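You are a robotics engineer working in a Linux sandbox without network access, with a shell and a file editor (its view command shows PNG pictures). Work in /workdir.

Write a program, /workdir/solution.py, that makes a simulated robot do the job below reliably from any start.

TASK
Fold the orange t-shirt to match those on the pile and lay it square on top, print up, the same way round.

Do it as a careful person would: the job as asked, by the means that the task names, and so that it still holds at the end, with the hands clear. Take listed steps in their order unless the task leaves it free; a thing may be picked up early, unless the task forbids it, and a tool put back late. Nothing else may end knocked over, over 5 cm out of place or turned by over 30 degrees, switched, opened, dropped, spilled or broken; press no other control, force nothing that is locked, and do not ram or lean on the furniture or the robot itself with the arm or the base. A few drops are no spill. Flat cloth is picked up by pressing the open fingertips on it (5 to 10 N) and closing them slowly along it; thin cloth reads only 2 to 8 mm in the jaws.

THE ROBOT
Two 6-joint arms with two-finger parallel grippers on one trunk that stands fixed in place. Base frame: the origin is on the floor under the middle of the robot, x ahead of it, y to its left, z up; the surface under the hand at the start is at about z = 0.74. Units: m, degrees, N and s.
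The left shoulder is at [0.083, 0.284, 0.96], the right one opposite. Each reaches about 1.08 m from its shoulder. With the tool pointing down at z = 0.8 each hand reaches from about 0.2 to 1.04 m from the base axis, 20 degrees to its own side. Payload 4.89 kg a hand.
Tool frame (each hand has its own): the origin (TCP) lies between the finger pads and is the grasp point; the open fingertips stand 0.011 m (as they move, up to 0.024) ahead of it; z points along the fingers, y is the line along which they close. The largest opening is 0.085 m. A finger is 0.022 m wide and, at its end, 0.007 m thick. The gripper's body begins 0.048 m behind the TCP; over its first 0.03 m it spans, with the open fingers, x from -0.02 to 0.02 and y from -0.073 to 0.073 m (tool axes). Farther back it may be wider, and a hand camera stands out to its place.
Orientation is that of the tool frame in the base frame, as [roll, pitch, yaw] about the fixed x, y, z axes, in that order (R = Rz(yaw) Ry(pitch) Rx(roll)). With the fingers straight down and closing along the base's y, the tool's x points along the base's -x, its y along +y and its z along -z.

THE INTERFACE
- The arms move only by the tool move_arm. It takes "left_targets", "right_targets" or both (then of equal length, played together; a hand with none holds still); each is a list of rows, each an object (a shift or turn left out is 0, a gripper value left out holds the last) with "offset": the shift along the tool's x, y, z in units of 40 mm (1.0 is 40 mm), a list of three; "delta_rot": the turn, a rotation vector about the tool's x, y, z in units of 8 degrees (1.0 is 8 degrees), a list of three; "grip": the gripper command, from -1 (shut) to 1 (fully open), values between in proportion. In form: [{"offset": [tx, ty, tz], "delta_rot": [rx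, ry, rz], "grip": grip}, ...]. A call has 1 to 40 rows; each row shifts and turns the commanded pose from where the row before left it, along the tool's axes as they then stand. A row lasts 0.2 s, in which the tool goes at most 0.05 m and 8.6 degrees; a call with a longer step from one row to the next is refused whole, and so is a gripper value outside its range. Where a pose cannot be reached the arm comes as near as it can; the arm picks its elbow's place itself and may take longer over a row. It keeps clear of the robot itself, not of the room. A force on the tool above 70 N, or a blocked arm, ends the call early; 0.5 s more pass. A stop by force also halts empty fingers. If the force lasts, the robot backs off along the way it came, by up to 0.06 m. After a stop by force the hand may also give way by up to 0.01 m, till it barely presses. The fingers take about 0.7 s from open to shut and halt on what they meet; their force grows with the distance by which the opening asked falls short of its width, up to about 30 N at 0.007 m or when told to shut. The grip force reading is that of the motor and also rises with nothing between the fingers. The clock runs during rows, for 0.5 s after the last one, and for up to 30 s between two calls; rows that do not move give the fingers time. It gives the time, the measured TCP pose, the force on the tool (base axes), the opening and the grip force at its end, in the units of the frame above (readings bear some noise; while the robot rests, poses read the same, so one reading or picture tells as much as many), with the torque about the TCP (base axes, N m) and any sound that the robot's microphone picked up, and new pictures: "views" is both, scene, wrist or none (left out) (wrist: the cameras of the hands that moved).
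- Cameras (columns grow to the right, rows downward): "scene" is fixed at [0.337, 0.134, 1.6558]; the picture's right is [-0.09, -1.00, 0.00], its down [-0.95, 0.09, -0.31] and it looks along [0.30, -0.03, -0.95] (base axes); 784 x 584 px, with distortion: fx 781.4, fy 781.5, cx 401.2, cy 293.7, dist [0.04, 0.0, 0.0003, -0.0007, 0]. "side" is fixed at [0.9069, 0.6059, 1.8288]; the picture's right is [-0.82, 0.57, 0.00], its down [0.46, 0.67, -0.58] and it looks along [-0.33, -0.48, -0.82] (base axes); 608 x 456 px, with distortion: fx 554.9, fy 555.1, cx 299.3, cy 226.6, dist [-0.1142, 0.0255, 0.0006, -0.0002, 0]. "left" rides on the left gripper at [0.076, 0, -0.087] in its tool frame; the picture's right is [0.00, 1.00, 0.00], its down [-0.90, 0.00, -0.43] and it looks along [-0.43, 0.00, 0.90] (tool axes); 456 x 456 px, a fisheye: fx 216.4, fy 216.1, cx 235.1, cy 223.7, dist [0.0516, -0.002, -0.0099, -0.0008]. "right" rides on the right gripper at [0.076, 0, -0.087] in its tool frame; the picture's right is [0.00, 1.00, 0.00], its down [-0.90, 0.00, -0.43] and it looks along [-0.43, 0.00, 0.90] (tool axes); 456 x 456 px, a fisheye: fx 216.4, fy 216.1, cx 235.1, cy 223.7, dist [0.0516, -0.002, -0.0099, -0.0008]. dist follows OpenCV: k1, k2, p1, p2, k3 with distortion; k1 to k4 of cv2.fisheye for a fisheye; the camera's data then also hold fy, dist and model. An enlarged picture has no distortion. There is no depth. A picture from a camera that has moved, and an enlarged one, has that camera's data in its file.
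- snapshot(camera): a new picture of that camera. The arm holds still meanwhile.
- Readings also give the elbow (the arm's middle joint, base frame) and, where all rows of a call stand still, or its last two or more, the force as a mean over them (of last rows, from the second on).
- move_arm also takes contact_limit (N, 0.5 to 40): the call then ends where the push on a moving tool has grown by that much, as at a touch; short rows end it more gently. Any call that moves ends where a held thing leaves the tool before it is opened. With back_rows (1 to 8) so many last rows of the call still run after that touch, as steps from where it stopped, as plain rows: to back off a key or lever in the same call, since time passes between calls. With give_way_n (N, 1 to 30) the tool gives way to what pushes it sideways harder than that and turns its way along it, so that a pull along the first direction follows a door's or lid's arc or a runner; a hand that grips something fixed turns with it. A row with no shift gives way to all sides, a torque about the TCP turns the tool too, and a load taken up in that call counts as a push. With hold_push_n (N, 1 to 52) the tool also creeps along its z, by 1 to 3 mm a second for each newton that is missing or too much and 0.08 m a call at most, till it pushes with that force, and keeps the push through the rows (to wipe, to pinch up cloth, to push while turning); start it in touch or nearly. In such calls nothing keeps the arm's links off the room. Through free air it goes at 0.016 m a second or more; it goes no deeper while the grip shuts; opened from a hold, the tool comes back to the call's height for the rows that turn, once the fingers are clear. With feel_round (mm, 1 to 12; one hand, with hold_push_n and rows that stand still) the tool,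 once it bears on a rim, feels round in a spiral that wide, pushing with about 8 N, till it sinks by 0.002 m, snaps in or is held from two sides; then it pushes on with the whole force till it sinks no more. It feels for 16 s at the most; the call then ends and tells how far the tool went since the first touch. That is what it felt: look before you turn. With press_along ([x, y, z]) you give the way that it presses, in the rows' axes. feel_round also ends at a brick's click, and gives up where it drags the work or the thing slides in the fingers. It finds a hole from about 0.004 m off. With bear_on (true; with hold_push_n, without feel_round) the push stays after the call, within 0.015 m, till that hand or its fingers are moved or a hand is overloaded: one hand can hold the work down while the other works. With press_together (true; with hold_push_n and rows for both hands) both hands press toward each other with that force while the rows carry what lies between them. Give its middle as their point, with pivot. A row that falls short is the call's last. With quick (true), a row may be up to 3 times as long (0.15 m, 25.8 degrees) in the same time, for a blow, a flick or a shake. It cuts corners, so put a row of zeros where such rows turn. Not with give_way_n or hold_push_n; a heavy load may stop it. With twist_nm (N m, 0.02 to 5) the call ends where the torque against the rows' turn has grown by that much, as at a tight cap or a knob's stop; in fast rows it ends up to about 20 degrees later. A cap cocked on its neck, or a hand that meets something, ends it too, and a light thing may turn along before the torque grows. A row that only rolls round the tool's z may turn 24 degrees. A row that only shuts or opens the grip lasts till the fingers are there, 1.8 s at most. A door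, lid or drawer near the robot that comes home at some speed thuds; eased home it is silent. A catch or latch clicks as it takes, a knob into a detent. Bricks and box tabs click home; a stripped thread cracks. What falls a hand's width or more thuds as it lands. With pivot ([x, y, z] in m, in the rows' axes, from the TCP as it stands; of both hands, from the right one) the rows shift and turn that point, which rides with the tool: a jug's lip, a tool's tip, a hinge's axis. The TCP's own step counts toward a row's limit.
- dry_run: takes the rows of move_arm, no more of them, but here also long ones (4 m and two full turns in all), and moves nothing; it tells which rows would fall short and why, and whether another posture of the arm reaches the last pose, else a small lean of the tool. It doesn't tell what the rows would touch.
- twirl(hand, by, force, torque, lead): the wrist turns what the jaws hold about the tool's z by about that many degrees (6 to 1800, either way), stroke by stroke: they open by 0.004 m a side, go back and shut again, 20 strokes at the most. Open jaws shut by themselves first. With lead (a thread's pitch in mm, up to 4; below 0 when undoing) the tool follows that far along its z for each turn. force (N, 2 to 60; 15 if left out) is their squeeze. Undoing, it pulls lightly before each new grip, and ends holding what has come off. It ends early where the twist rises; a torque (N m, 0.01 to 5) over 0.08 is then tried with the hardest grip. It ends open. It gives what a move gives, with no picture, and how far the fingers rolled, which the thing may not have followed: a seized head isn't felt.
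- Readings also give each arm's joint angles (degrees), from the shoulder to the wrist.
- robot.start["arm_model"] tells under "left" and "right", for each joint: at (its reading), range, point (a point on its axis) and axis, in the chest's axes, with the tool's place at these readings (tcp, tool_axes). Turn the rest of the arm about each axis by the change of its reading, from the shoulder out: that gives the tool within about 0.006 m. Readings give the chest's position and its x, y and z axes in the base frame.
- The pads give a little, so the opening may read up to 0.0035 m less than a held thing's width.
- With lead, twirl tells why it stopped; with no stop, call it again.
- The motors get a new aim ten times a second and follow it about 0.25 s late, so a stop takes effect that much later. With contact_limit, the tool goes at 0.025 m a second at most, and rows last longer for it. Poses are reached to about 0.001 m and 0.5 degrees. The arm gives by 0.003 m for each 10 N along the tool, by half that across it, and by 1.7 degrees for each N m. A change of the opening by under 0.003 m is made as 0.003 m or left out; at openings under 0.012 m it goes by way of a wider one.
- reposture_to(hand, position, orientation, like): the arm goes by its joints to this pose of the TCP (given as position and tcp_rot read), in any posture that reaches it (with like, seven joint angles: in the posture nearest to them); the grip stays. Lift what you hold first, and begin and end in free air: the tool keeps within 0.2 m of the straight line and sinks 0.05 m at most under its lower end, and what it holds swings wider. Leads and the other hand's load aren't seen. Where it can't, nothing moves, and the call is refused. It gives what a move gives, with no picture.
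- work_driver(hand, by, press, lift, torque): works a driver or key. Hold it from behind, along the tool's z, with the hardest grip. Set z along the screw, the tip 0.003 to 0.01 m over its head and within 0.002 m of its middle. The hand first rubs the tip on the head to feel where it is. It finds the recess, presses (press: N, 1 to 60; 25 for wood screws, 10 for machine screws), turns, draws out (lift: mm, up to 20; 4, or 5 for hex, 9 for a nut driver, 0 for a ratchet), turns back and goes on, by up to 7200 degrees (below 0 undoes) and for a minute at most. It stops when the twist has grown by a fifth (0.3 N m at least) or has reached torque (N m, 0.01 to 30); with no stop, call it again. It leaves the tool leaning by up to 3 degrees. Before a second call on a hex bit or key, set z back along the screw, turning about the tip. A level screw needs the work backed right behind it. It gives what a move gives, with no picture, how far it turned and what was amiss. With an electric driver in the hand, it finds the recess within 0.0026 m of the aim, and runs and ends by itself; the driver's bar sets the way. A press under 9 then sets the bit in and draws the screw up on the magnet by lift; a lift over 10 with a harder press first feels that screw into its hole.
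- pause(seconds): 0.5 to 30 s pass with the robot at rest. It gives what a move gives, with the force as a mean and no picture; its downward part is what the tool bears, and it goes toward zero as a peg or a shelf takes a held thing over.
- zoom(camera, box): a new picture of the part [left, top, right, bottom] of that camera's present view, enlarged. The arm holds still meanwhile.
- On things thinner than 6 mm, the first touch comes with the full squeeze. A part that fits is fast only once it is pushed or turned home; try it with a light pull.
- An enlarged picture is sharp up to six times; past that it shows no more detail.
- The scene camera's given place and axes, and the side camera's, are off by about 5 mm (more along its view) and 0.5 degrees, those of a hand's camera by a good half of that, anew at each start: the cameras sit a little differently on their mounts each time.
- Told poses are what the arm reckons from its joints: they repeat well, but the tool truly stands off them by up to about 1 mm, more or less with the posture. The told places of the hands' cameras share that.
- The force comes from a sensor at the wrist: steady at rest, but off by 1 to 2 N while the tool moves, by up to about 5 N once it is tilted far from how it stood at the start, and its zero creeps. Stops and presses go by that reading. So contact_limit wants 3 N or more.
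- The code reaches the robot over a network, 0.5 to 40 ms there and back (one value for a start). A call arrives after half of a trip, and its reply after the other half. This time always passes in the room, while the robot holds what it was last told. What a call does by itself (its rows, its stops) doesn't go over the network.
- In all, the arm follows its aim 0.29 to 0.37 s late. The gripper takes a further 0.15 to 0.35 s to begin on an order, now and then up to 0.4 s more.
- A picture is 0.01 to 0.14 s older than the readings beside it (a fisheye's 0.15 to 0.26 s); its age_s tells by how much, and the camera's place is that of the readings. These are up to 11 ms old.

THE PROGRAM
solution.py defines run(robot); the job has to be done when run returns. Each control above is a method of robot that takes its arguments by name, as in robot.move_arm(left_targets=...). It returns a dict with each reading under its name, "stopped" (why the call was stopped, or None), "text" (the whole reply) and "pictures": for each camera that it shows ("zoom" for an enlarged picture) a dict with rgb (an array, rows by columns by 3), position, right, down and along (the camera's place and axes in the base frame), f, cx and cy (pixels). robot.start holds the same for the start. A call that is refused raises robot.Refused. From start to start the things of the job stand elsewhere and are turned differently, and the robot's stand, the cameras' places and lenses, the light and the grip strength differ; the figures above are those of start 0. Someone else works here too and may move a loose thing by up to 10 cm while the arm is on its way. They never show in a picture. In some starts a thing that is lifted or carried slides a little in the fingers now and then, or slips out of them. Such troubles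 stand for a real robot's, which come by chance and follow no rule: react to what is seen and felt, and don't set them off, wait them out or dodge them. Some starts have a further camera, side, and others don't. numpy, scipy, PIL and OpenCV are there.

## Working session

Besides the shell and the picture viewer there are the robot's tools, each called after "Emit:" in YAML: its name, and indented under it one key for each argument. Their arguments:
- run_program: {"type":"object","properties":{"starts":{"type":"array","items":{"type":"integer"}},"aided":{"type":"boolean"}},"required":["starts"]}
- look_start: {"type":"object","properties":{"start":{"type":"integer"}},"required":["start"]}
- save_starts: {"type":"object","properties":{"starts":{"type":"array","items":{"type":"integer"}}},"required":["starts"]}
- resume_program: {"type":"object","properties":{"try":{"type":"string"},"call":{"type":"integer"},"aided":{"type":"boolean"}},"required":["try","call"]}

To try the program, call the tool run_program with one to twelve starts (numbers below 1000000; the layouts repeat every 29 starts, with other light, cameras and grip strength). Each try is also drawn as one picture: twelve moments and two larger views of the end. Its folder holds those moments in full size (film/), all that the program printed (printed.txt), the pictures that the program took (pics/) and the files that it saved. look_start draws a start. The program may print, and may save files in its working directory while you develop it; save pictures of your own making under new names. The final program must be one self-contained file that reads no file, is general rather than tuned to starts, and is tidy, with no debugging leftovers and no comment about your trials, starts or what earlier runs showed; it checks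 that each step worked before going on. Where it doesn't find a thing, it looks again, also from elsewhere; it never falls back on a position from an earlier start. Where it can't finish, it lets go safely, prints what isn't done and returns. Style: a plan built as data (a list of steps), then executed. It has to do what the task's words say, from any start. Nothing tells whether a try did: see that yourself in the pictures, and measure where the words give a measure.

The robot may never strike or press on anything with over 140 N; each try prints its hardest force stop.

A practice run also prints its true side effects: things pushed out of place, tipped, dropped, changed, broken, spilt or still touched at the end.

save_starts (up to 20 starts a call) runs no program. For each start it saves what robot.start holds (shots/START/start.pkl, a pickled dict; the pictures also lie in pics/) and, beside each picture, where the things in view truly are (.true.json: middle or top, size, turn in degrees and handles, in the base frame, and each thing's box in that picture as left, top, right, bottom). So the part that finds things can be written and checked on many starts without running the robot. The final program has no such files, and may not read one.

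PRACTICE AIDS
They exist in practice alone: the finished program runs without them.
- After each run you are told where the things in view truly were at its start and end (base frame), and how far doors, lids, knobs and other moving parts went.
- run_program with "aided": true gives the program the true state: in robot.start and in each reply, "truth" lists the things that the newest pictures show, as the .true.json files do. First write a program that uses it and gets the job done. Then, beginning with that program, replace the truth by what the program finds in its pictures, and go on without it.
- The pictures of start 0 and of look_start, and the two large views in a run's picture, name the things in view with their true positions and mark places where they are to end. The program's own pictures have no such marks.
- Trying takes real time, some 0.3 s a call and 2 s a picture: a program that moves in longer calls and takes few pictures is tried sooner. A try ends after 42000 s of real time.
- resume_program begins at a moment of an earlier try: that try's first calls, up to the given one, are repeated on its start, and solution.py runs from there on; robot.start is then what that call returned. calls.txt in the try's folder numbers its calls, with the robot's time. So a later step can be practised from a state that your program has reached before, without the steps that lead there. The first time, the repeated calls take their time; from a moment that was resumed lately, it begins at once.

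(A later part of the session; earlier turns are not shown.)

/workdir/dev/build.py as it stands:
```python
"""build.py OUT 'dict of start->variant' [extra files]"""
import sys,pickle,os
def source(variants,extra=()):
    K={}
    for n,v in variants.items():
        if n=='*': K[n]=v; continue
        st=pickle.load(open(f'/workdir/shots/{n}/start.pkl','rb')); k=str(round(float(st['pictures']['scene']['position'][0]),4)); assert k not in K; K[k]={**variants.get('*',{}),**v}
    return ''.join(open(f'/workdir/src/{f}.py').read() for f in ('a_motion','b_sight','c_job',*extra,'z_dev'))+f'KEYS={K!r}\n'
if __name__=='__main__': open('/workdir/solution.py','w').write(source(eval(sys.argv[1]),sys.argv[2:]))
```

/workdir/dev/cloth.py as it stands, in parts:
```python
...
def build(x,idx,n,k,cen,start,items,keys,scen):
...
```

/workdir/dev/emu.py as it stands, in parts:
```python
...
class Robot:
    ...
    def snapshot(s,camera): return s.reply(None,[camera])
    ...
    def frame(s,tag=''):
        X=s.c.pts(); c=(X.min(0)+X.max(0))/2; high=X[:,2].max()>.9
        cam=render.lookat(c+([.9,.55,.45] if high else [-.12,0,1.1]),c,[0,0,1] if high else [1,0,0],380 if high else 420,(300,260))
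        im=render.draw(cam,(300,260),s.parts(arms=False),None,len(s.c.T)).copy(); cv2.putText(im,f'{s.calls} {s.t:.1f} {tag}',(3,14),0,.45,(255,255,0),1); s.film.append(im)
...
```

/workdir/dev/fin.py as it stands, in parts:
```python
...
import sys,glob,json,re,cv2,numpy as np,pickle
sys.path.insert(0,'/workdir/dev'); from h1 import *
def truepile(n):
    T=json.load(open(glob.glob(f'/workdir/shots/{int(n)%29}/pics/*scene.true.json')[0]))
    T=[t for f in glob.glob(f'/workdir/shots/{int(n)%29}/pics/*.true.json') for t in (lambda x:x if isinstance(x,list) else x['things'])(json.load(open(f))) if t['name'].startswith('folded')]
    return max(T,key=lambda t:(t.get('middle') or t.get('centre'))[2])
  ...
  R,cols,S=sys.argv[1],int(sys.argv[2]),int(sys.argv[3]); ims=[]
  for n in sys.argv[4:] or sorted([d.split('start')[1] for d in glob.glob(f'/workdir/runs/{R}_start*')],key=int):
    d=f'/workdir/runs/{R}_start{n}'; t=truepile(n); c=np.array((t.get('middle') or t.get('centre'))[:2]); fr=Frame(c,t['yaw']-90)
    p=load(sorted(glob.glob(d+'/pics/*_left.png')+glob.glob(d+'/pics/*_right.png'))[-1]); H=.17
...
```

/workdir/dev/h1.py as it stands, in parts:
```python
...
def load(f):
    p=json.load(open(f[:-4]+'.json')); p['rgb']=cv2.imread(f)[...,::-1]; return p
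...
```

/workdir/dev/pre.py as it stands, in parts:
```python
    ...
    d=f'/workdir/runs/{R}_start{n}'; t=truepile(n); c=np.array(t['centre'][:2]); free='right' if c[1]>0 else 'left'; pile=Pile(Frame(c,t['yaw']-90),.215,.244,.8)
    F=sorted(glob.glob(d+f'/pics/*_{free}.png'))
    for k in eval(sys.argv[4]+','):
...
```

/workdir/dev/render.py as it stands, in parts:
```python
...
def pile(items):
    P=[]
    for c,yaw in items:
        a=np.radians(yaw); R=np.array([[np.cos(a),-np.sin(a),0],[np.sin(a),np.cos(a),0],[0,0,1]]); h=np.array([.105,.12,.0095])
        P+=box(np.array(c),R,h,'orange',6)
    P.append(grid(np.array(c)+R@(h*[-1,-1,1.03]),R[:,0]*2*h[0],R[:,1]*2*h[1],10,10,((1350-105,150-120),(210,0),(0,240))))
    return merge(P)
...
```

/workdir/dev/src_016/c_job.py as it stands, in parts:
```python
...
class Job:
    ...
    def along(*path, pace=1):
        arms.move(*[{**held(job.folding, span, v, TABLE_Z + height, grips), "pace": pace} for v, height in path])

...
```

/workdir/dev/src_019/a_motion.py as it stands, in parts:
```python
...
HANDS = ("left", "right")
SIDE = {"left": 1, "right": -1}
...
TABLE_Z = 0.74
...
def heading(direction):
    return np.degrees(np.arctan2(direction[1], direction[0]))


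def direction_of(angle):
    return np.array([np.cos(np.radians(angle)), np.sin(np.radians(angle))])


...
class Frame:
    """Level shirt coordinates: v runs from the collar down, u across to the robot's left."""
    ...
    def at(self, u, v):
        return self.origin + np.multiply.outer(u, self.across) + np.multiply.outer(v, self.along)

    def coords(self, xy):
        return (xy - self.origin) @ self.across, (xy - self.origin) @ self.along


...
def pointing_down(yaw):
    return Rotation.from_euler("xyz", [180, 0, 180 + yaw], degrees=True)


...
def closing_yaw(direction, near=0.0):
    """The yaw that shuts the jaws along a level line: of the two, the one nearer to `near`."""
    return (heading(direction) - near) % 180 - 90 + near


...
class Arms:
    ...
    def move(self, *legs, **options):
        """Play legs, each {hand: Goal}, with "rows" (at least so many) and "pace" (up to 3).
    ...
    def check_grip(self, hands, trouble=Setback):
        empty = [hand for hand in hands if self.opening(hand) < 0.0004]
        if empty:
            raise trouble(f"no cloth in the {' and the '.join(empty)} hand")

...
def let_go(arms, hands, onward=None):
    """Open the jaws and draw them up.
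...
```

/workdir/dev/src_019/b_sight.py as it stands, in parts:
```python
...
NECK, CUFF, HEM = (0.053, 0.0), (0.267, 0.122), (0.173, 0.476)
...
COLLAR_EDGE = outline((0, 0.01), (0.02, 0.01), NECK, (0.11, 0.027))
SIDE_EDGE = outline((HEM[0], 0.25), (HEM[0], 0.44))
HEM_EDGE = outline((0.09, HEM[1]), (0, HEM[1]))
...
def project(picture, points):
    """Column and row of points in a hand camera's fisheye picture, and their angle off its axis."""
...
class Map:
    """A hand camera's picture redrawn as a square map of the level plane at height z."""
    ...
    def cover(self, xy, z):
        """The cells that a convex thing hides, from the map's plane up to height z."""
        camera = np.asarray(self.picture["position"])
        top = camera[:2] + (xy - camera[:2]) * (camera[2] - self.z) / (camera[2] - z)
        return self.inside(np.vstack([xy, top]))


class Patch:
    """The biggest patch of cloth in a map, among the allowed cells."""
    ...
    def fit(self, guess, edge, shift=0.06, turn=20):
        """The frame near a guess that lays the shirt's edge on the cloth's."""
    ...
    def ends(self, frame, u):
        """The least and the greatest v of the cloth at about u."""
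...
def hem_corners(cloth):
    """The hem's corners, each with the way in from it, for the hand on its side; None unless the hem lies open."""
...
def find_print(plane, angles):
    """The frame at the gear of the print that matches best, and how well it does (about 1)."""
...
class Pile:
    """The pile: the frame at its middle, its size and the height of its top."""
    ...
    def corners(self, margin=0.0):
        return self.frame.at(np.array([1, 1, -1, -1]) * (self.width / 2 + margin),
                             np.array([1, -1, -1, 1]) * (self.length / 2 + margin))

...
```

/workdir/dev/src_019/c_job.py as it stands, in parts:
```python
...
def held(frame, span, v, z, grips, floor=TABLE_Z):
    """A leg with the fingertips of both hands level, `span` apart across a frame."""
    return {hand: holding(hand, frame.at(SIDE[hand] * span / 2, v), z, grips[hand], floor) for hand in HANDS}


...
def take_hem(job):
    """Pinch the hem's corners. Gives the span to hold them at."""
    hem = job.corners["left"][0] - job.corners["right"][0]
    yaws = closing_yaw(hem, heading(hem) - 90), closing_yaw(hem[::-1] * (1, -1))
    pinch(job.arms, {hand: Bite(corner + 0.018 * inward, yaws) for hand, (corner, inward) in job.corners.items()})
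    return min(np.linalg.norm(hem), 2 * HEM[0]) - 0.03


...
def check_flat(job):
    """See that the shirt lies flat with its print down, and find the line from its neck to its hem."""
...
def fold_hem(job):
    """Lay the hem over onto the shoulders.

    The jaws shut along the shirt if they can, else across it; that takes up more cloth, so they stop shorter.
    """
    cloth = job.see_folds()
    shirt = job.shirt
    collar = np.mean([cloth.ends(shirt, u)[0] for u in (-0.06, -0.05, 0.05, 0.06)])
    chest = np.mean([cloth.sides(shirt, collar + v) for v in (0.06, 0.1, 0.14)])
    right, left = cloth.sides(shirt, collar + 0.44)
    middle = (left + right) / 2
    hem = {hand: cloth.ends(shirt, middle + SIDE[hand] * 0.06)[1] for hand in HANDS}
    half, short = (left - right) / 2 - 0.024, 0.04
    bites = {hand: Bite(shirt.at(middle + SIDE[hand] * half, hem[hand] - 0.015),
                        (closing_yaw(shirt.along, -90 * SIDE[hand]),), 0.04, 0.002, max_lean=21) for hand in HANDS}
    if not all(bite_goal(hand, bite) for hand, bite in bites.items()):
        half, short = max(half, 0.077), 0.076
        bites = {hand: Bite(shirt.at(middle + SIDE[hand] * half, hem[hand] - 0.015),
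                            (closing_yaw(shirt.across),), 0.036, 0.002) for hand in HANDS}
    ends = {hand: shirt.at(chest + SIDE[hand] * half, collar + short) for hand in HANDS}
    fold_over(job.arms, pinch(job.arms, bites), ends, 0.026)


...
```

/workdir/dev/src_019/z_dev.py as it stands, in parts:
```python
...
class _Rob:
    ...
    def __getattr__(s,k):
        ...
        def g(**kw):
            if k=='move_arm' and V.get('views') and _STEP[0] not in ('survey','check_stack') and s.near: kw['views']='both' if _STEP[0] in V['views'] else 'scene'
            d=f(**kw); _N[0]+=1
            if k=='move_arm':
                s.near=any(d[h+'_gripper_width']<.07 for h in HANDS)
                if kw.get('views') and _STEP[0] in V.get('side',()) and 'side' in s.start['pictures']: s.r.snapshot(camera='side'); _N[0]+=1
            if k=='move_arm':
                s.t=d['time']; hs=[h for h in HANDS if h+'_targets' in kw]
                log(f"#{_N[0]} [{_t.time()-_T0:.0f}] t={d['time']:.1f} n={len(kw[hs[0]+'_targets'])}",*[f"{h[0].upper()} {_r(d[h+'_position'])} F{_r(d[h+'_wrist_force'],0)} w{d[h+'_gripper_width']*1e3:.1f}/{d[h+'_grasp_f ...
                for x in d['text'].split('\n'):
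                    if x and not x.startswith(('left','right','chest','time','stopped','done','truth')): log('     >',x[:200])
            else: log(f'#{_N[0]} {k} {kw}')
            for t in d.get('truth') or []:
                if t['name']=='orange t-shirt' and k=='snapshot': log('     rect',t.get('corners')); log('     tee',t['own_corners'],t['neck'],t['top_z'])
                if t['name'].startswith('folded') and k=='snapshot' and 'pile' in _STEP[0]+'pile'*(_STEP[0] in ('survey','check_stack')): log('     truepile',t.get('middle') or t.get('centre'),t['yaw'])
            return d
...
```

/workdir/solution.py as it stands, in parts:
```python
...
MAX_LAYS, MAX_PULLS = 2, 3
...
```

View /workdir/view/a.jpg

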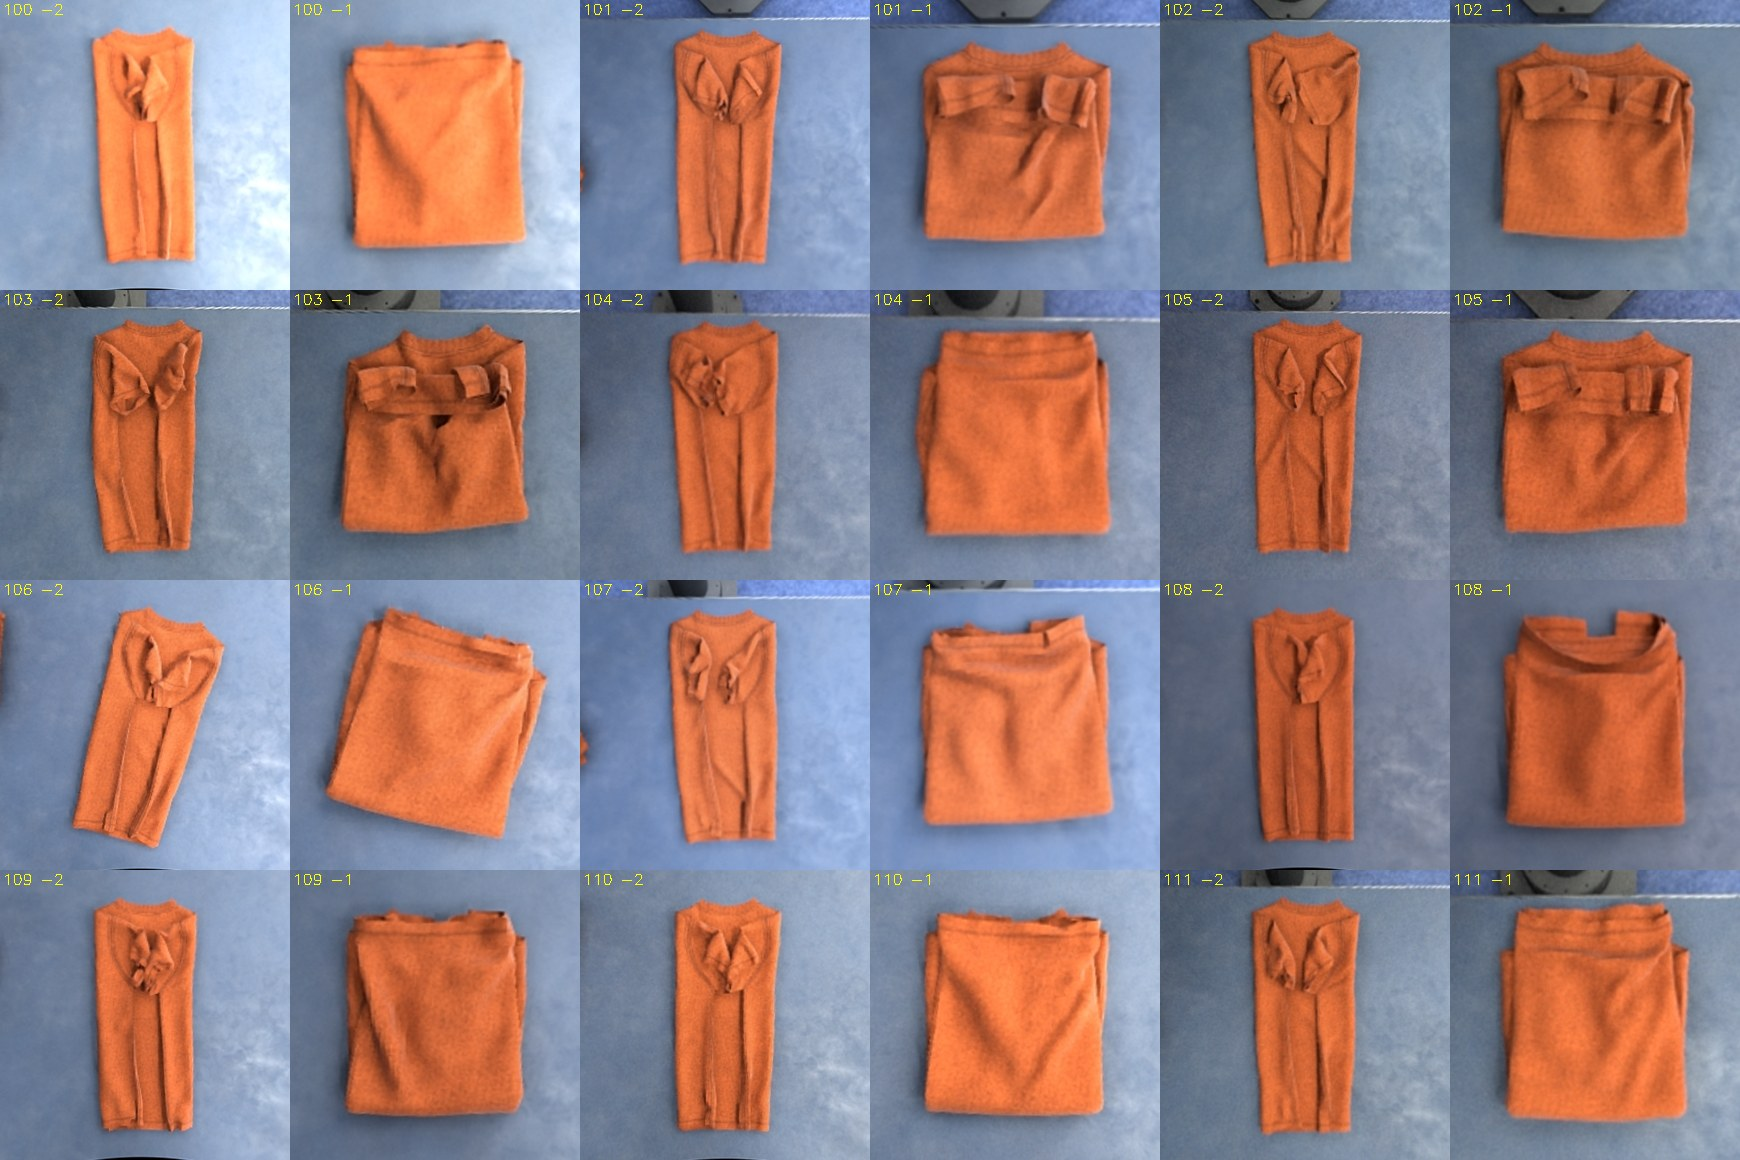

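```bash
cd /workdir; cat > dev/slv.py <<'E'
"""slv.py cols size half ROUND_startN:idx,idx ..: free hand pictures round the chest, collar up"""
import sys; sys.path.insert(0,'/workdir/dev')
from fin import *
cols,S,H=int(sys.argv[1]),int(sys.argv[2]),float(sys.argv[3]); ims=[]
for a in sys.argv[4:]:
    d,ks=a.split(':'); n=d.split('start')[1]; d='/workdir/runs/'+d; t=truepile(n); c=np.array(t['centre'][:2]); free='right' if c[1]>0 else 'left'; pile=Pile(Frame(c,t['yaw']-90),.215,.244,.8)
    F=sorted(glob.glob(d+f'/pics/*_{free}.png'))
    for k in eval(ks+','):
        p=load(F[k]); pl=Map(p,np.array([.7,0]),.45,.745); cl=Patch(pl,~pl.cover(pile.corners(.012),.8))
        fr=Frame(cl.middle,0 if pile.frame.along[0]<0 else 180); fr=Frame(fr.at(0,-.1),fr.angle)
        g=(np.arange(S)+.5)/S*2*H-H; V,U=np.meshgrid(g[S//5:-S//5],g,indexing='ij'); right=direction_of(fr.angle+90)
        xy=fr.origin+U[...,None]*right+V[...,None]*fr.along; col,row,_=project(p,np.dstack([xy,np.full(U.shape,.745)]))
        im=cv2.remap(np.ascontiguousarray(p['rgb'][...,::-1]),col.astype('f4'),row.astype('f4'),cv2.INTER_CUBIC)
        cv2.putText(im,f'{n} {k}',(2,14),0,.5,(0,255,255),1); ims.append(im)
ims+=[ims[0]*0]*(-len(ims)%cols); cv2.imwrite('/workdir/view/a.jpg',np.vstack([np.hstack(ims[i:i+cols]) for i in range(0,len(ims),cols)]),[1,88])
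E
python3 dev/slv.py 3 560 .29 019_start10{1,2,7,8}:-5,-4,-3; grep -H -A14 "== check_stack" runs/017_start*/log.txt | grep " tee " | awk '{print $1,$NF}' | uniq | cut -c6-; diff <(sed -n '/def open_sleeves/,/^def [a-z]*_/p' dev/src_016/c_job.py) /dev/null | head -40
```

```text
017_start29/log.txt- 0.843
017_start31/log.txt- 0.843
017_start31/log.txt- 0.842
017_start36/log.txt- 0.842
017_start43/log.txt- 0.835
017_start47/log.txt- 0.839
017_start49/log.txt- 0.835
017_start50/log.txt- 0.842
017_start51/log.txt- 0.838
017_start52/log.txt- 0.841
017_start53/log.txt- 0.84
017_start54/log.txt- 0.843
017_start57/log.txt- 0.839
1,27d0
< def open_sleeves(job):
<     """If a sleeve lies rolled under, draw the armholes together, so that it unrolls, and pull the cuffs apart."""
<     arms, shirt = job.arms, job.shirt
<     log('     cuffs', _r([cuff(job, side) for side in HANDS]))
<     if NO_OPEN or all(SIDE[side] * cuff(job, side)[0] > 0.24 for side in HANDS) and not (FORCE_OPEN and not job.openings):
<         return None
<     if job.openings >= MAX_OPENINGS:
<         raise Setback("the sleeves haven't come open", "take a tip")
<     job.openings += 1
<     outward = {hand: SIDE[hand] * shirt.across for hand in HANDS}
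<     across = DRAG_GRIP == "across"
<     grips = pinch(arms, {hand: Bite(shirt.at(SIDE[hand] * DRAG_U, 0.125),
<                                     (closing_yaw(shirt.across) if across else closing_yaw(shirt.along, -90 * SIDE[hand]),))
<                          for hand in HANDS})
<     grips = {hand: leaned(grips[hand], 25 if across else 10, -outward[hand]) for hand in HANDS}
<     arms.move(*[held(shirt, 2 * u, 0.125, TABLE_Z + z, grips) for u, z in ((DRAG_U - 0.02, DRAG_Z), (DRAG_TO, 0.012))])
<     let_go(arms, HANDS)
<     job.see_folds()
<     log('     cuffs', _r([cuff(job, side) for side in HANDS]))
<     grips = pinch(arms, {hand: cuff_bite(job, hand) for hand in HANDS})
<     arms.move(held(shirt, max(arms.span(), 0.38), 0.13, TABLE_Z + PULL_Z, grips))
<     arms.move(held(shirt, 0.49, 0.13, TABLE_Z + PULL_Z, grips), contact_limit=3)
<     let_go(arms, HANDS, outward)
<     return "see that it lies flat"
< 
< 
< def take_side(job, side, hem):
```

View /workdir/view/a.jpg

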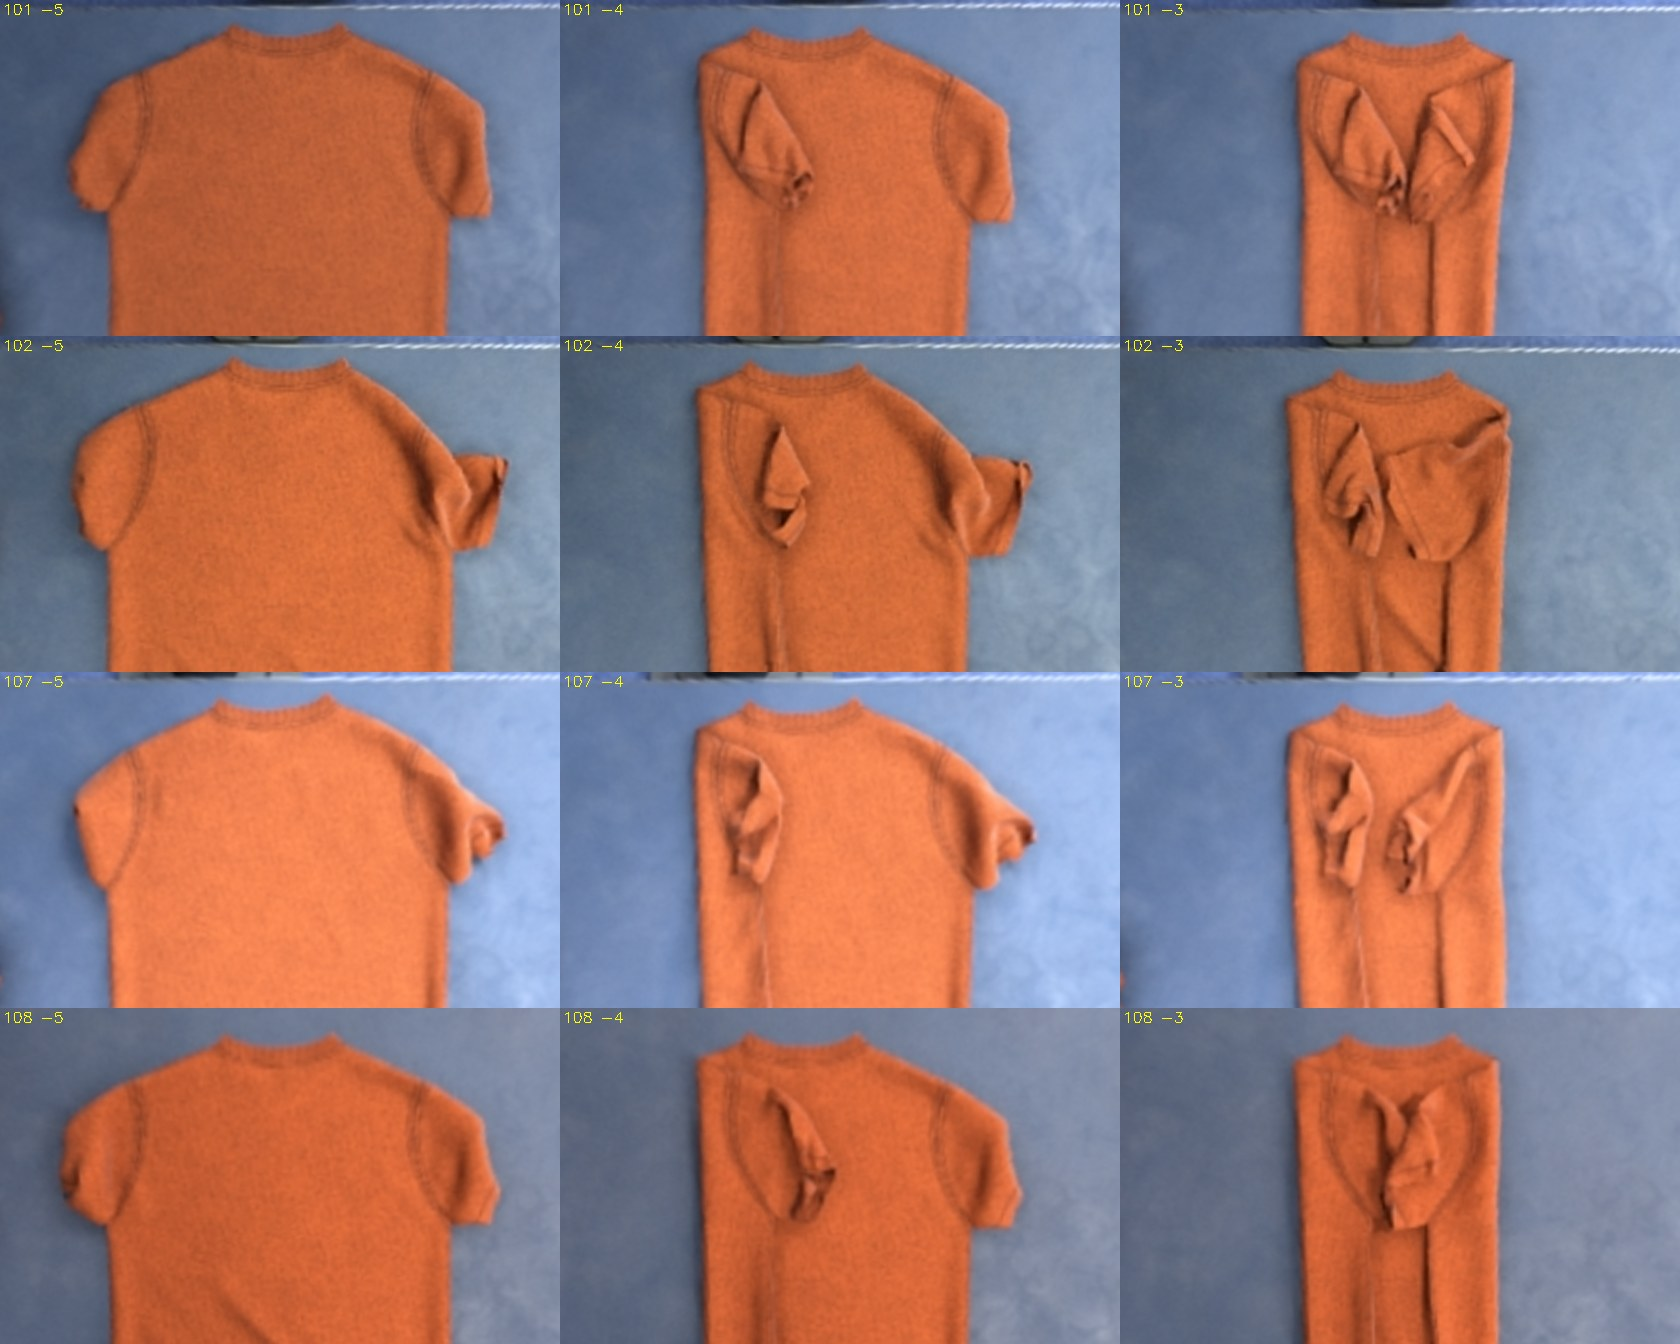

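```bash
cd /workdir; cat > dev/m19.py <<'E'
import sys; sys.path.insert(0,'/workdir/dev')
from fin import *
R=sys.argv[1]
for n in sorted([d.split('start')[1] for d in glob.glob(f'/workdir/runs/{R}_start*')],key=int):
    d=f'/workdir/runs/{R}_start{n}'; t=truepile(n); c=np.array(t['centre'][:2]); free,ph=('right','left') if c[1]>0 else ('left','right'); pile=Pile(Frame(c,t['yaw']-90),.215,.244,.8); s=SIDE[ph]
    F=sorted(glob.glob(d+f'/pics/*_{free}.png'))
    def patch(f,z):
        pl=Map(load(f),np.array([.7,0]),.45,z); return Patch(pl,~pl.cover(pile.corners(.012),.8))
    cl=patch(F[-5],.744); a=0 if pile.frame.along[0]<0 else 180; g0=Frame(cl.middle-.22*direction_of(a),a)
    body=cl.fit(g0,np.hstack([COLLAR_EDGE,SIDE_EDGE,HEM_EDGE]),.08,30); neck=cl.fit(body,COLLAR_EDGE,.02,8).origin; sh=Frame(neck,heading(body.at(0,HEM[1])-neck))
    S=[cl.ends(sh,k*s*u)[0] for k in (1,-1) for u in (.13,.16,.19)]
    st=patch(F[-2],.747); nk=st.fit(sh,COLLAR_EDGE); col=sh.coords(nk.origin)[1]
    b=patch(F[-1],.752); c0,f0=np.median([b.ends(sh,u) for u in np.linspace(-.06,.06,7)],axis=0)
    p=load(sorted(glob.glob(d+f'/pics/*_{ph}.png'))[-1]); top=Patch(Map(p,c,.3,.817)); fr=pile.frame
    gear=find_print(Map(p,c,.2,.83),fr.angle+np.arange(-12,13,1))[0]; gu,gv=fr.coords(gear.origin)
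    fold=np.median([top.ends(fr,u)[1] for u in np.linspace(-.06,.06,7)]); tips=min(top.ends(fr,u)[0] for u in np.linspace(-.08,.08,17))
    print(n,'shoulders',*['%3.0f'%(1e3*x) for x in S],'| neck v %3.0f bundle %3.0f %3.0f neck-fold %3.0f'%(1e3*col,1e3*c0,1e3*f0,1e3*(f0-col)),'| tips %4.0f gear %4.0f fold %4.0f  gear-fold %4.0f u %3.0f skew %3.0f'%(1e3*tips,1e3*gv,1e3*fold,1e3*(fold-gv),1e3*gu,gear.angle-fr.angle))
E
python3 dev/m19.py 019
```

```text
100 shoulders  35  48  64  35  50  68 | neck v   9 bundle  18 251 neck-fold 242 | tips -132 gear  -24 fold  110  gear-fold  134 u  -2 skew  -1
101 shoulders  39  53  70  32  45  66 | neck v   7 bundle  11 231 neck-fold 224 | tips -122 gear  -13 fold  117  gear-fold  130 u   1 skew   2
102 shoulders  36  49  67  45  75  94 | neck v  10 bundle  17 234 neck-fold 224 | tips -105 gear   15 fold  128  gear-fold  113 u -16 skew  -4
103 shoulders  38  53  78  32  49  84 | neck v   9 bundle   8 237 neck-fold 228 | tips -120 gear  -11 fold  124  gear-fold  135 u  18 skew   1
104 shoulders  37  49  60  34  52  72 | neck v   8 bundle   8 243 neck-fold 235 | tips -117 gear    3 fold  130  gear-fold  128 u  15 skew   1
105 shoulders  36  50  63  35  51  74 | neck v   5 bundle   9 234 neck-fold 228 | tips -125 gear  -16 fold  111  gear-fold  127 u  15 skew   3
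106 shoulders  37  52  67  34  48  66 | neck v   9 bundle  17 248 neck-fold 239 | tips -124 gear  -13 fold  124  gear-fold  137 u   4 skew  -1
107 shoulders  37  53  76  35  55  88 | neck v   8 bundle  19 249 neck-fold 241 | tips -125 gear  -19 fold  118  gear-fold  137 u   4 skew   2
108 shoulders  32  46  59  36  50  69 | neck v   8 bundle  -5 239 neck-fold 231 | tips -110 gear    9 fold  127  gear-fold  118 u  12 skew  -7
109 shoulders  37  49  67  35  50  68 | neck v   8 bundle  20 252 neck-fold 244 | tips -131 gear  -18 fold  122  gear-fold  140 u -12 skew   8
110 shoulders  40  50  65  30  43  62 | neck v   9 bundle  21 251 neck-fold 243 | tips -126 gear  -18 fold  124  gear-fold  142 u  -2 skew   1
111 shoulders  33  49  73  36  50  67 | neck v   6 bundle  -5 241 neck-fold 235 | tips -127 gear   -2 fold  120  gear-fold  122 u  10 skew  -3
```

```bash
cd /workdir; for d in runs/016_start*; do echo $d $(grep -h "^variant" $d/log.txt | cut -c1-200) $(grep -h "cuffs" $d/log.txt | tr -d ' ' | tr '\n' ' ') $(grep -A14 "== check_stack" $d/log.txt | grep " tee " | awk '{print $NF}' | tail -1); done | sed "s/'setbacks[^)]*)//" | cut -c1-420; python3 - <<'E'
import glob,cv2,numpy as np
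rows=[]
for d in sorted(glob.glob('/workdir/runs/016_start*')):
    F=sorted(glob.glob(d+'/m*_open_sleeves.png'))
    if not F: continue
    A=[f for f in sorted(glob.glob(d+'/m*.png')) if any(k in f for k in('check_flat','open_sleeves','fold_second','even_sides'))][:6]
    r=[]
    for f in A:
        im=cv2.resize(cv2.imread(f)[50:400,50:400],(270,270),interpolation=cv2.INTER_AREA); cv2.putText(im,d.split('start')[1]+' '+f.split('/')[-1][:-4],(2,12),0,.4,(0,255,255),1); r.append(im)
    rows.append(np.hstack(r+[r[0]*0]*(6-len(r))))
print(len(rows)); cv2.imwrite('/workdir/view/a.jpg',np.vstack(rows[:6]),[1,85])
E
```

```text
runs/016_start11 variant {, 'views': ('stack',), 'side': ('stack',), 'DRAG_Z': 0.04} cuffs[[0.216,0.16],[-0.221,0.16]] cuffs[[0.157,0.146],[-0.158,0.159]] cuffs[[0.26,0.127],[-0.233,0.161]] cuffs[[0.19,0.139],[-0.163,0.15]] cuffs[[0.258,0.122],[-0.241,0.125]] 0.84
runs/016_start13 variant {, 'views': ('stack',), 'side': ('stack',), 'SLEEVE_W': 0.025} cuffs[[0.229,0.158],[-0.216,0.16]] cuffs[[0.16,0.15],[-0.147,0.161]] cuffs[[0.246,0.146],[-0.231,0.155]] cuffs[[0.161,0.147],[-0.154,0.156]] cuffs[[0.251,0.127],[-0.231,0.147]] 0.843
runs/016_start16 variant {, 'views': ('stack',), 'side': ('stack',)} cuffs[[0.206,0.134],[-0.216,0.16]] cuffs[[0.138,0.16],[-0.158,0.149]] cuffs[[0.215,0.152],[-0.207,0.128]] cuffs[[0.152,0.149],[-0.13,0.123]] cuffs[[0.245,0.134],[-0.233,0.135]] cuffs[[0.154,0.148],[-0.162,0.136]] cuffs[[0.246,0.126],[-0.249,0.156]]
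runs/016_start19 variant {, 'views': ('stack',), 'side': ('stack',), 'NO_OPEN': True} cuffs[[0.2,0.122],[-0.201,0.105]] 0.837
runs/016_start2 variant {, 'views': ('stack',), 'side': ('stack',)} cuffs[[0.207,0.151],[-0.222,0.147]] cuffs[[0.138,0.161],[-0.16,0.144]] cuffs[[0.226,0.157],[-0.258,0.132]] cuffs[[0.15,0.157],[-0.157,0.13]]
runs/016_start26 variant {, 'views': ('stack',), 'side': ('stack',), 'NO_OPEN': True, 'SLEEVE_W': 0.02} cuffs[[0.219,0.158],[-0.209,0.11]] 0.835
runs/016_start4 variant {, 'views': ('stack',), 'side': ('stack',), 'NO_OPEN': True} cuffs[[0.211,0.16],[-0.218,0.141]] 0.84
runs/016_start5 variant {, 'views': ('stack',), 'side': ('stack',), 'SLEEVE_W': 0.025} cuffs[[0.214,0.155],[-0.216,0.132]] cuffs[[0.15,0.154],[-0.145,0.148]] cuffs[[0.24,0.139],[-0.248,0.149]] cuffs[[0.155,0.154],[-0.153,0.16]] cuffs[[0.239,0.111],[-0.245,0.158]] 0.836
runs/016_start6 variant {, 'views': ('stack',), 'side': ('stack',), 'DRAG_Z': 0.04} cuffs[[0.228,0.135],[-0.22,0.159]] cuffs[[0.183,0.142],[-0.16,0.152]] cuffs[[0.26,0.119],[-0.257,0.135]] 0.83
runs/016_start7 variant {, 'views': ('stack',), 'side': ('stack',), 'DRAG_GRIP': 'along'} cuffs[[0.221,0.162],[-0.214,0.155]] cuffs[[0.156,0.152],[-0.169,0.131]] cuffs[[0.234,0.155],[-0.249,0.139]] cuffs[[0.164,0.141],[-0.17,0.118]] cuffs[[0.229,0.158],[-0.203,0.107]] cuffs[[0.163,0.141],[-0.128,0.109]] cuffs[[0.24,0.144],[-0.213,0.122]] cuffs[[0.163,0.128],[-0.135,0.122]] cuffs[[0.242,0.127],[-0.22,0.15]]
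runs/016_start8 variant {, 'views': ('stack',), 'side': ('stack',), 'NO_OPEN': True, 'SLEEVE_W': 0.02} cuffs[[0.221,0.134],[-0.195,0.096]]
runs/016_start9 variant {, 'views': ('stack',), 'side': ('stack',), 'DRAG_GRIP': 'along'} cuffs[[0.22,0.158],[-0.234,0.149]] cuffs[[0.16,0.145],[-0.175,0.127]] cuffs[[0.248,0.151],[-0.26,0.133]] 0.835
8
```

View /workdir/view/a.jpg

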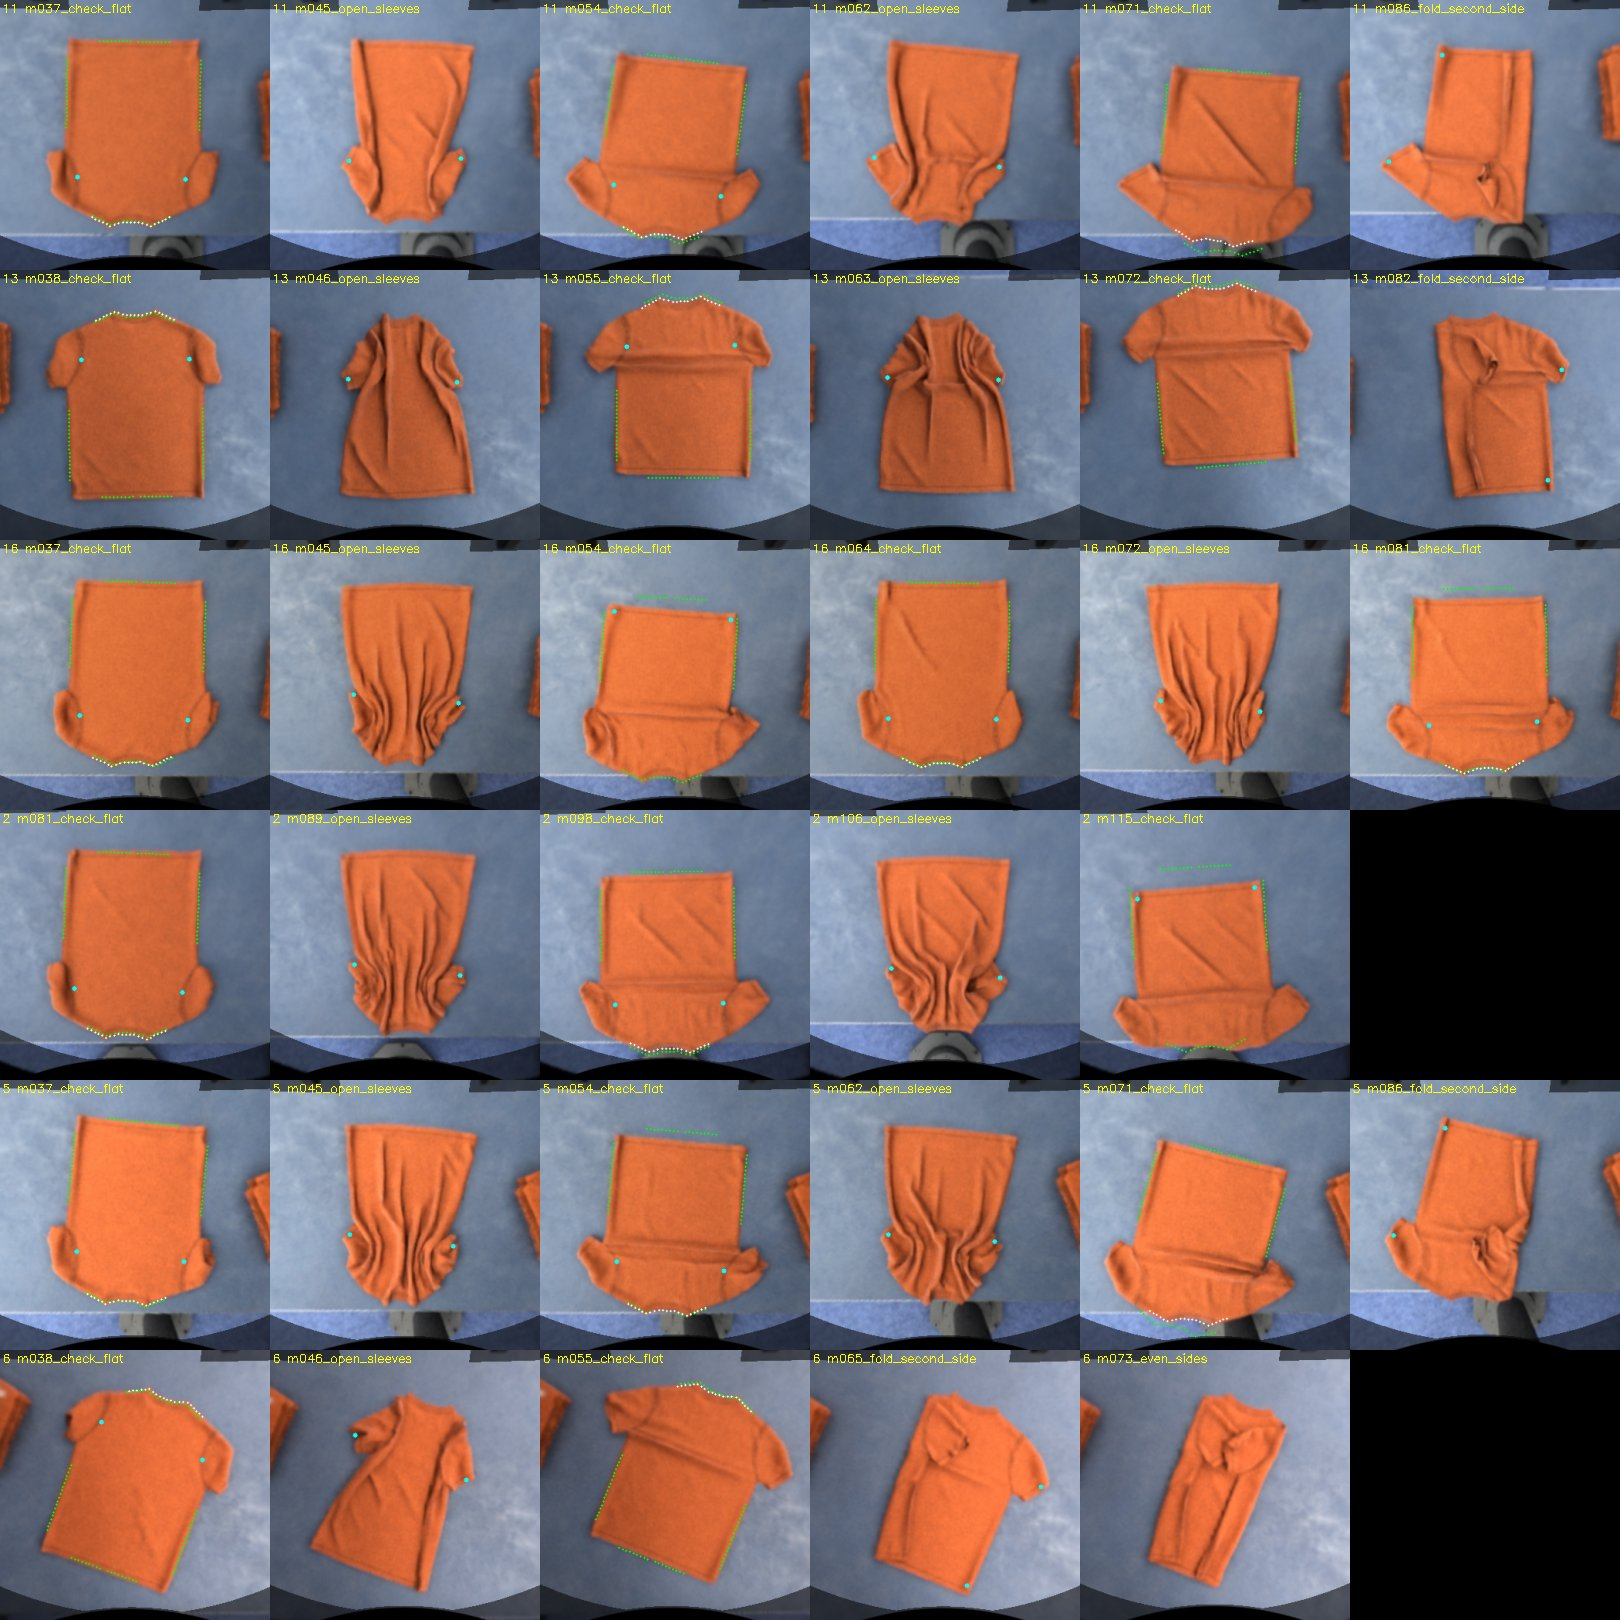

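```bash
cd /workdir; for n in 100 102 107 108; do echo $n $(grep snapshot runs/019_start$n/calls.txt | head -9 | awk '{printf "%s@%s ",$1,$2}') $(ls runs/019_start$n/pics | grep -c side); done
cat > src/exp.py <<'E'


def pull_path(job):
    arms, span = job.arms, take_hem(job)
    job.pulls += 1
    grips = dict.fromkeys(HANDS, pointing_down(closing_yaw(job.folding.across)))
    for call in V['paths'][(job.pulls - 1) % len(V['paths'])]:
        arms.move(*[{**held(job.folding, span, p[0], TABLE_Z + p[1], grips), **(p[2] if len(p) > 2 else {})} for p in call])
    arms.check_grip(HANDS)
    let_go(arms, HANDS)


def flat_again(job):
    r = check_flat(job)
    c, sh = job.seen, job.shirt
    if sh is not None:
        u, v = sh.coords(c.points)
        log('     SLEEVES', _r([u[v < .2].max(), u[v < .2].min()]), 'shoulders', _r([c.ends(sh, k * .16)[0] for k in (1, -1)]), 'area %.4f' % c.area, 'neck', _r(job.folding.coords(sh.origin)), r)
    if job.pulls >= V.get('repeat', 1):
        raise SystemExit
    job.corners = hem_corners(c)
    return "pull it straight"
E
python3 dev/build.py "{'*':dict(pull_straight='pull_path',check_flat='flat_again',MAX_PULLS=9,setbacks=0,repeat=1,views=('pull_path',),side=('pull_path',),paths=[[[(.1,.5)],[(.3,.49)],[(.2,.43),(.09,.33)],[(.0,.22)],[(.15,.42),(.15,.5)],[(-.056,.49)],[(.034,.43),(.15,.32)],[(.424,.07),(.454,.014)]]])}" exp
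```

```text
100 2@2.3 3@2.3 5@4.5 7@5.9 9@9.4 18@27.3 28@49.0 38@70.2 40@71.3 2
102 2@2.2 3@2.2 5@4.7 7@6.0 9@9.6 17@27.6 27@48.7 37@73.6 39@74.8 2
107 2@2.4 3@2.4 5@4.8 7@6.1 9@9.4 17@27.7 27@49.6 37@72.5 39@73.7 2
108 2@2.3 3@2.3 5@5.5 7@6.8 9@10.0 18@29.6 28@49.7 38@71.7 40@72.9 2
```

Emit:
resume_program:
  try: "019_start107"
  call: 27
  aided: true

```text
start 107: the program crashed; ended at 50 s after 0 calls; force stops 0; side effects: none; picture: runs/020_start107/film.png
truly, at the start (base frame, m): orange t-shirt middle [0.532, 0.077, 0.766], its own corners (two of the hem, then the upper outer ends) [[0.48, 0.049, 0.746], [0.502, 0.098, 0.742], [0.546, 0.045, 0.741], [0.517, 0.223, 0.747]], the middle of its top edge [0.569, 0.12, 0.742], 21% lying open; folded orange t-shirt middle [0.626, -0.259, 0.792], turned -69.0 degrees; folded orange t-shirt middle [0.629, -0.253, 0.771], turned -68.0 degrees; folded orange t-shirt middle [0.627, -0.258, 0.75], turned -70.0 degrees
truly, at the end (base frame, m): orange t-shirt middle [0.606, 0.22, 0.746], its own corners (two of the hem, then the upper outer ends) [[0.866, 0.338, 0.748], [0.781, 0.01, 0.745], [0.444, -0.002, 0.754], [0.569, 0.497, 0.751]], the middle of its top edge [0.598, 0.224, 0.746], 73% lying open
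Traceback (most recent call last):
  File "solution.py", line 1429, in run
    V.update(KEYS.get(str(round(float(robot.start['pictures']['scene']['position'][0]),4)),KEYS.get('*',{}))); log('variant',V)
                                      ~~~~~~~~~~~~~~~~~~~~~~~^^^^^^^^^
KeyError: 'scene'
```

```bash
cd /workdir; python3 - <<'E'
s=open('src/z_dev.py').read()
s=s.replace("V.update(KEYS.get(str(round(float(robot.start['pictures']['scene']['position'][0]),4)),KEYS.get('*',{})))","V.update(KEYS.get(str(round(float(robot.start['pictures'].get('scene',{'position':[9]})['position'][0]),4)),KEYS.get('*',{})))")
s=s.replace("and 'side' in s.start['pictures']: s.r.snapshot(camera='side'); _N[0]+=1",":\n                    with suppress(s.Refused): s.r.snapshot(camera='side'); _N[0]+=1")
open('src/z_dev.py','w').write(s)
E
cat > dev/x.sh <<'E'
#!/bin/bash
# x.sh 'extra dict args'
cd /workdir; python3 dev/build.py "{'*':dict(pull_straight='pull_path',check_flat='flat_again',MAX_PULLS=9,setbacks=0,$1)}" exp
E
chmod +x dev/x.sh; dev/x.sh "views=('pull_path',),side=('pull_path',),paths=[[[(.1,.5)],[(.3,.49)],[(.2,.43),(.09,.33)],[(.0,.22)],[(.15,.42),(.15,.5)],[(-.056,.49)],[(.034,.43),(.15,.32)],[(.424,.07),(.454,.014)]]]"; python3 -m py_compile solution.py
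```

```text
(no output)
```

Emit:
resume_program:
  try: "019_start107"
  call: 27
  aided: true

```text
start 107: the program ran to its end; ended at 89 s after 36 calls; force stops 0; side effects: none; picture: runs/021_start107/film.png
truly, at the start (base frame, m): orange t-shirt middle [0.532, 0.077, 0.766], its own corners (two of the hem, then the upper outer ends) [[0.48, 0.049, 0.746], [0.502, 0.098, 0.742], [0.546, 0.045, 0.741], [0.517, 0.223, 0.747]], the middle of its top edge [0.569, 0.12, 0.742], 21% lying open; folded orange t-shirt middle [0.626, -0.259, 0.792], turned -69.0 degrees; folded orange t-shirt middle [0.629, -0.253, 0.771], turned -68.0 degrees; folded orange t-shirt middle [0.627, -0.258, 0.75], turned -70.0 degrees
truly, at the end (base frame, m): orange t-shirt middle [0.601, 0.16, 0.744], its own corners (two of the hem, then the upper outer ends) [[0.858, 0.33, 0.742], [0.851, -0.005, 0.742], [0.498, -0.03, 0.741], [0.51, 0.335, 0.741]], the middle of its top edge [0.379, 0.16, 0.742], 93% lying open
```

```bash
cd /workdir; grep -E "SLEEVES|SETBACK|Trace" runs/021_start107/log.txt; cat > dev/seq.py <<'E'
"""seq.py RUN cols size half cam[,cam] : pictures of a try cropped round the work place, then the flat maps"""
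import sys,cv2,numpy as np,json,re,glob
D='/workdir/runs/'+sys.argv[1]; cols,S,H=int(sys.argv[2]),int(sys.argv[3]),float(sys.argv[4]); ims=[]
L=open(D+'/log.txt').read(); m=re.search(r'fold (\[.*?\]) (-?\d+)',L); a=np.radians(int(m[2])); P=np.r_[np.array(eval(m[1]))+.15*np.array([np.cos(a),np.sin(a)]),.9]
for f in sorted(f for cam in sys.argv[5].split(',') for f in glob.glob(D+f'/pics/*_{cam}.png'))[int(sys.argv[6]) if len(sys.argv)>6 else 0:]:
    im=cv2.imread(f); c=json.load(open(f[:-4]+'.json')); r=P-c['position']; z=r@c['along']; x,y=c['cx']+c['f']*(r@c['right'])/z,c['cy']+c['f']*(r@c['down'])/z; h=int(H*c['f']/z)
    o=cv2.resize(im if 'left' in f or 'right' in f else cv2.getRectSubPix(im,(2*h,2*h),(float(x),float(y))),(S,S),interpolation=cv2.INTER_AREA); cv2.putText(o,f.split('/')[-1][:-4],(2,13),0,.45,(0,255,255),1); ims.append(o)
for f in sorted(glob.glob(D+'/m*flat_again.png')): ims.append(cv2.resize(cv2.imread(f)[60:390,60:390],(S,S)))
ims+=[ims[0]*0]*(-len(ims)%cols); cv2.imwrite('/workdir/view/a.jpg',np.vstack([np.hstack(ims[i:i+cols]) for i in range(0,len(ims),cols)]),[1,85])
E
python3 dev/seq.py 021_start107 5 320 .42 side -13
```

```text
     SLEEVES [0.225, -0.215] shoulders [0.05, 0.047] area 0.1680 neck [-0.006, -0.014] None
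```

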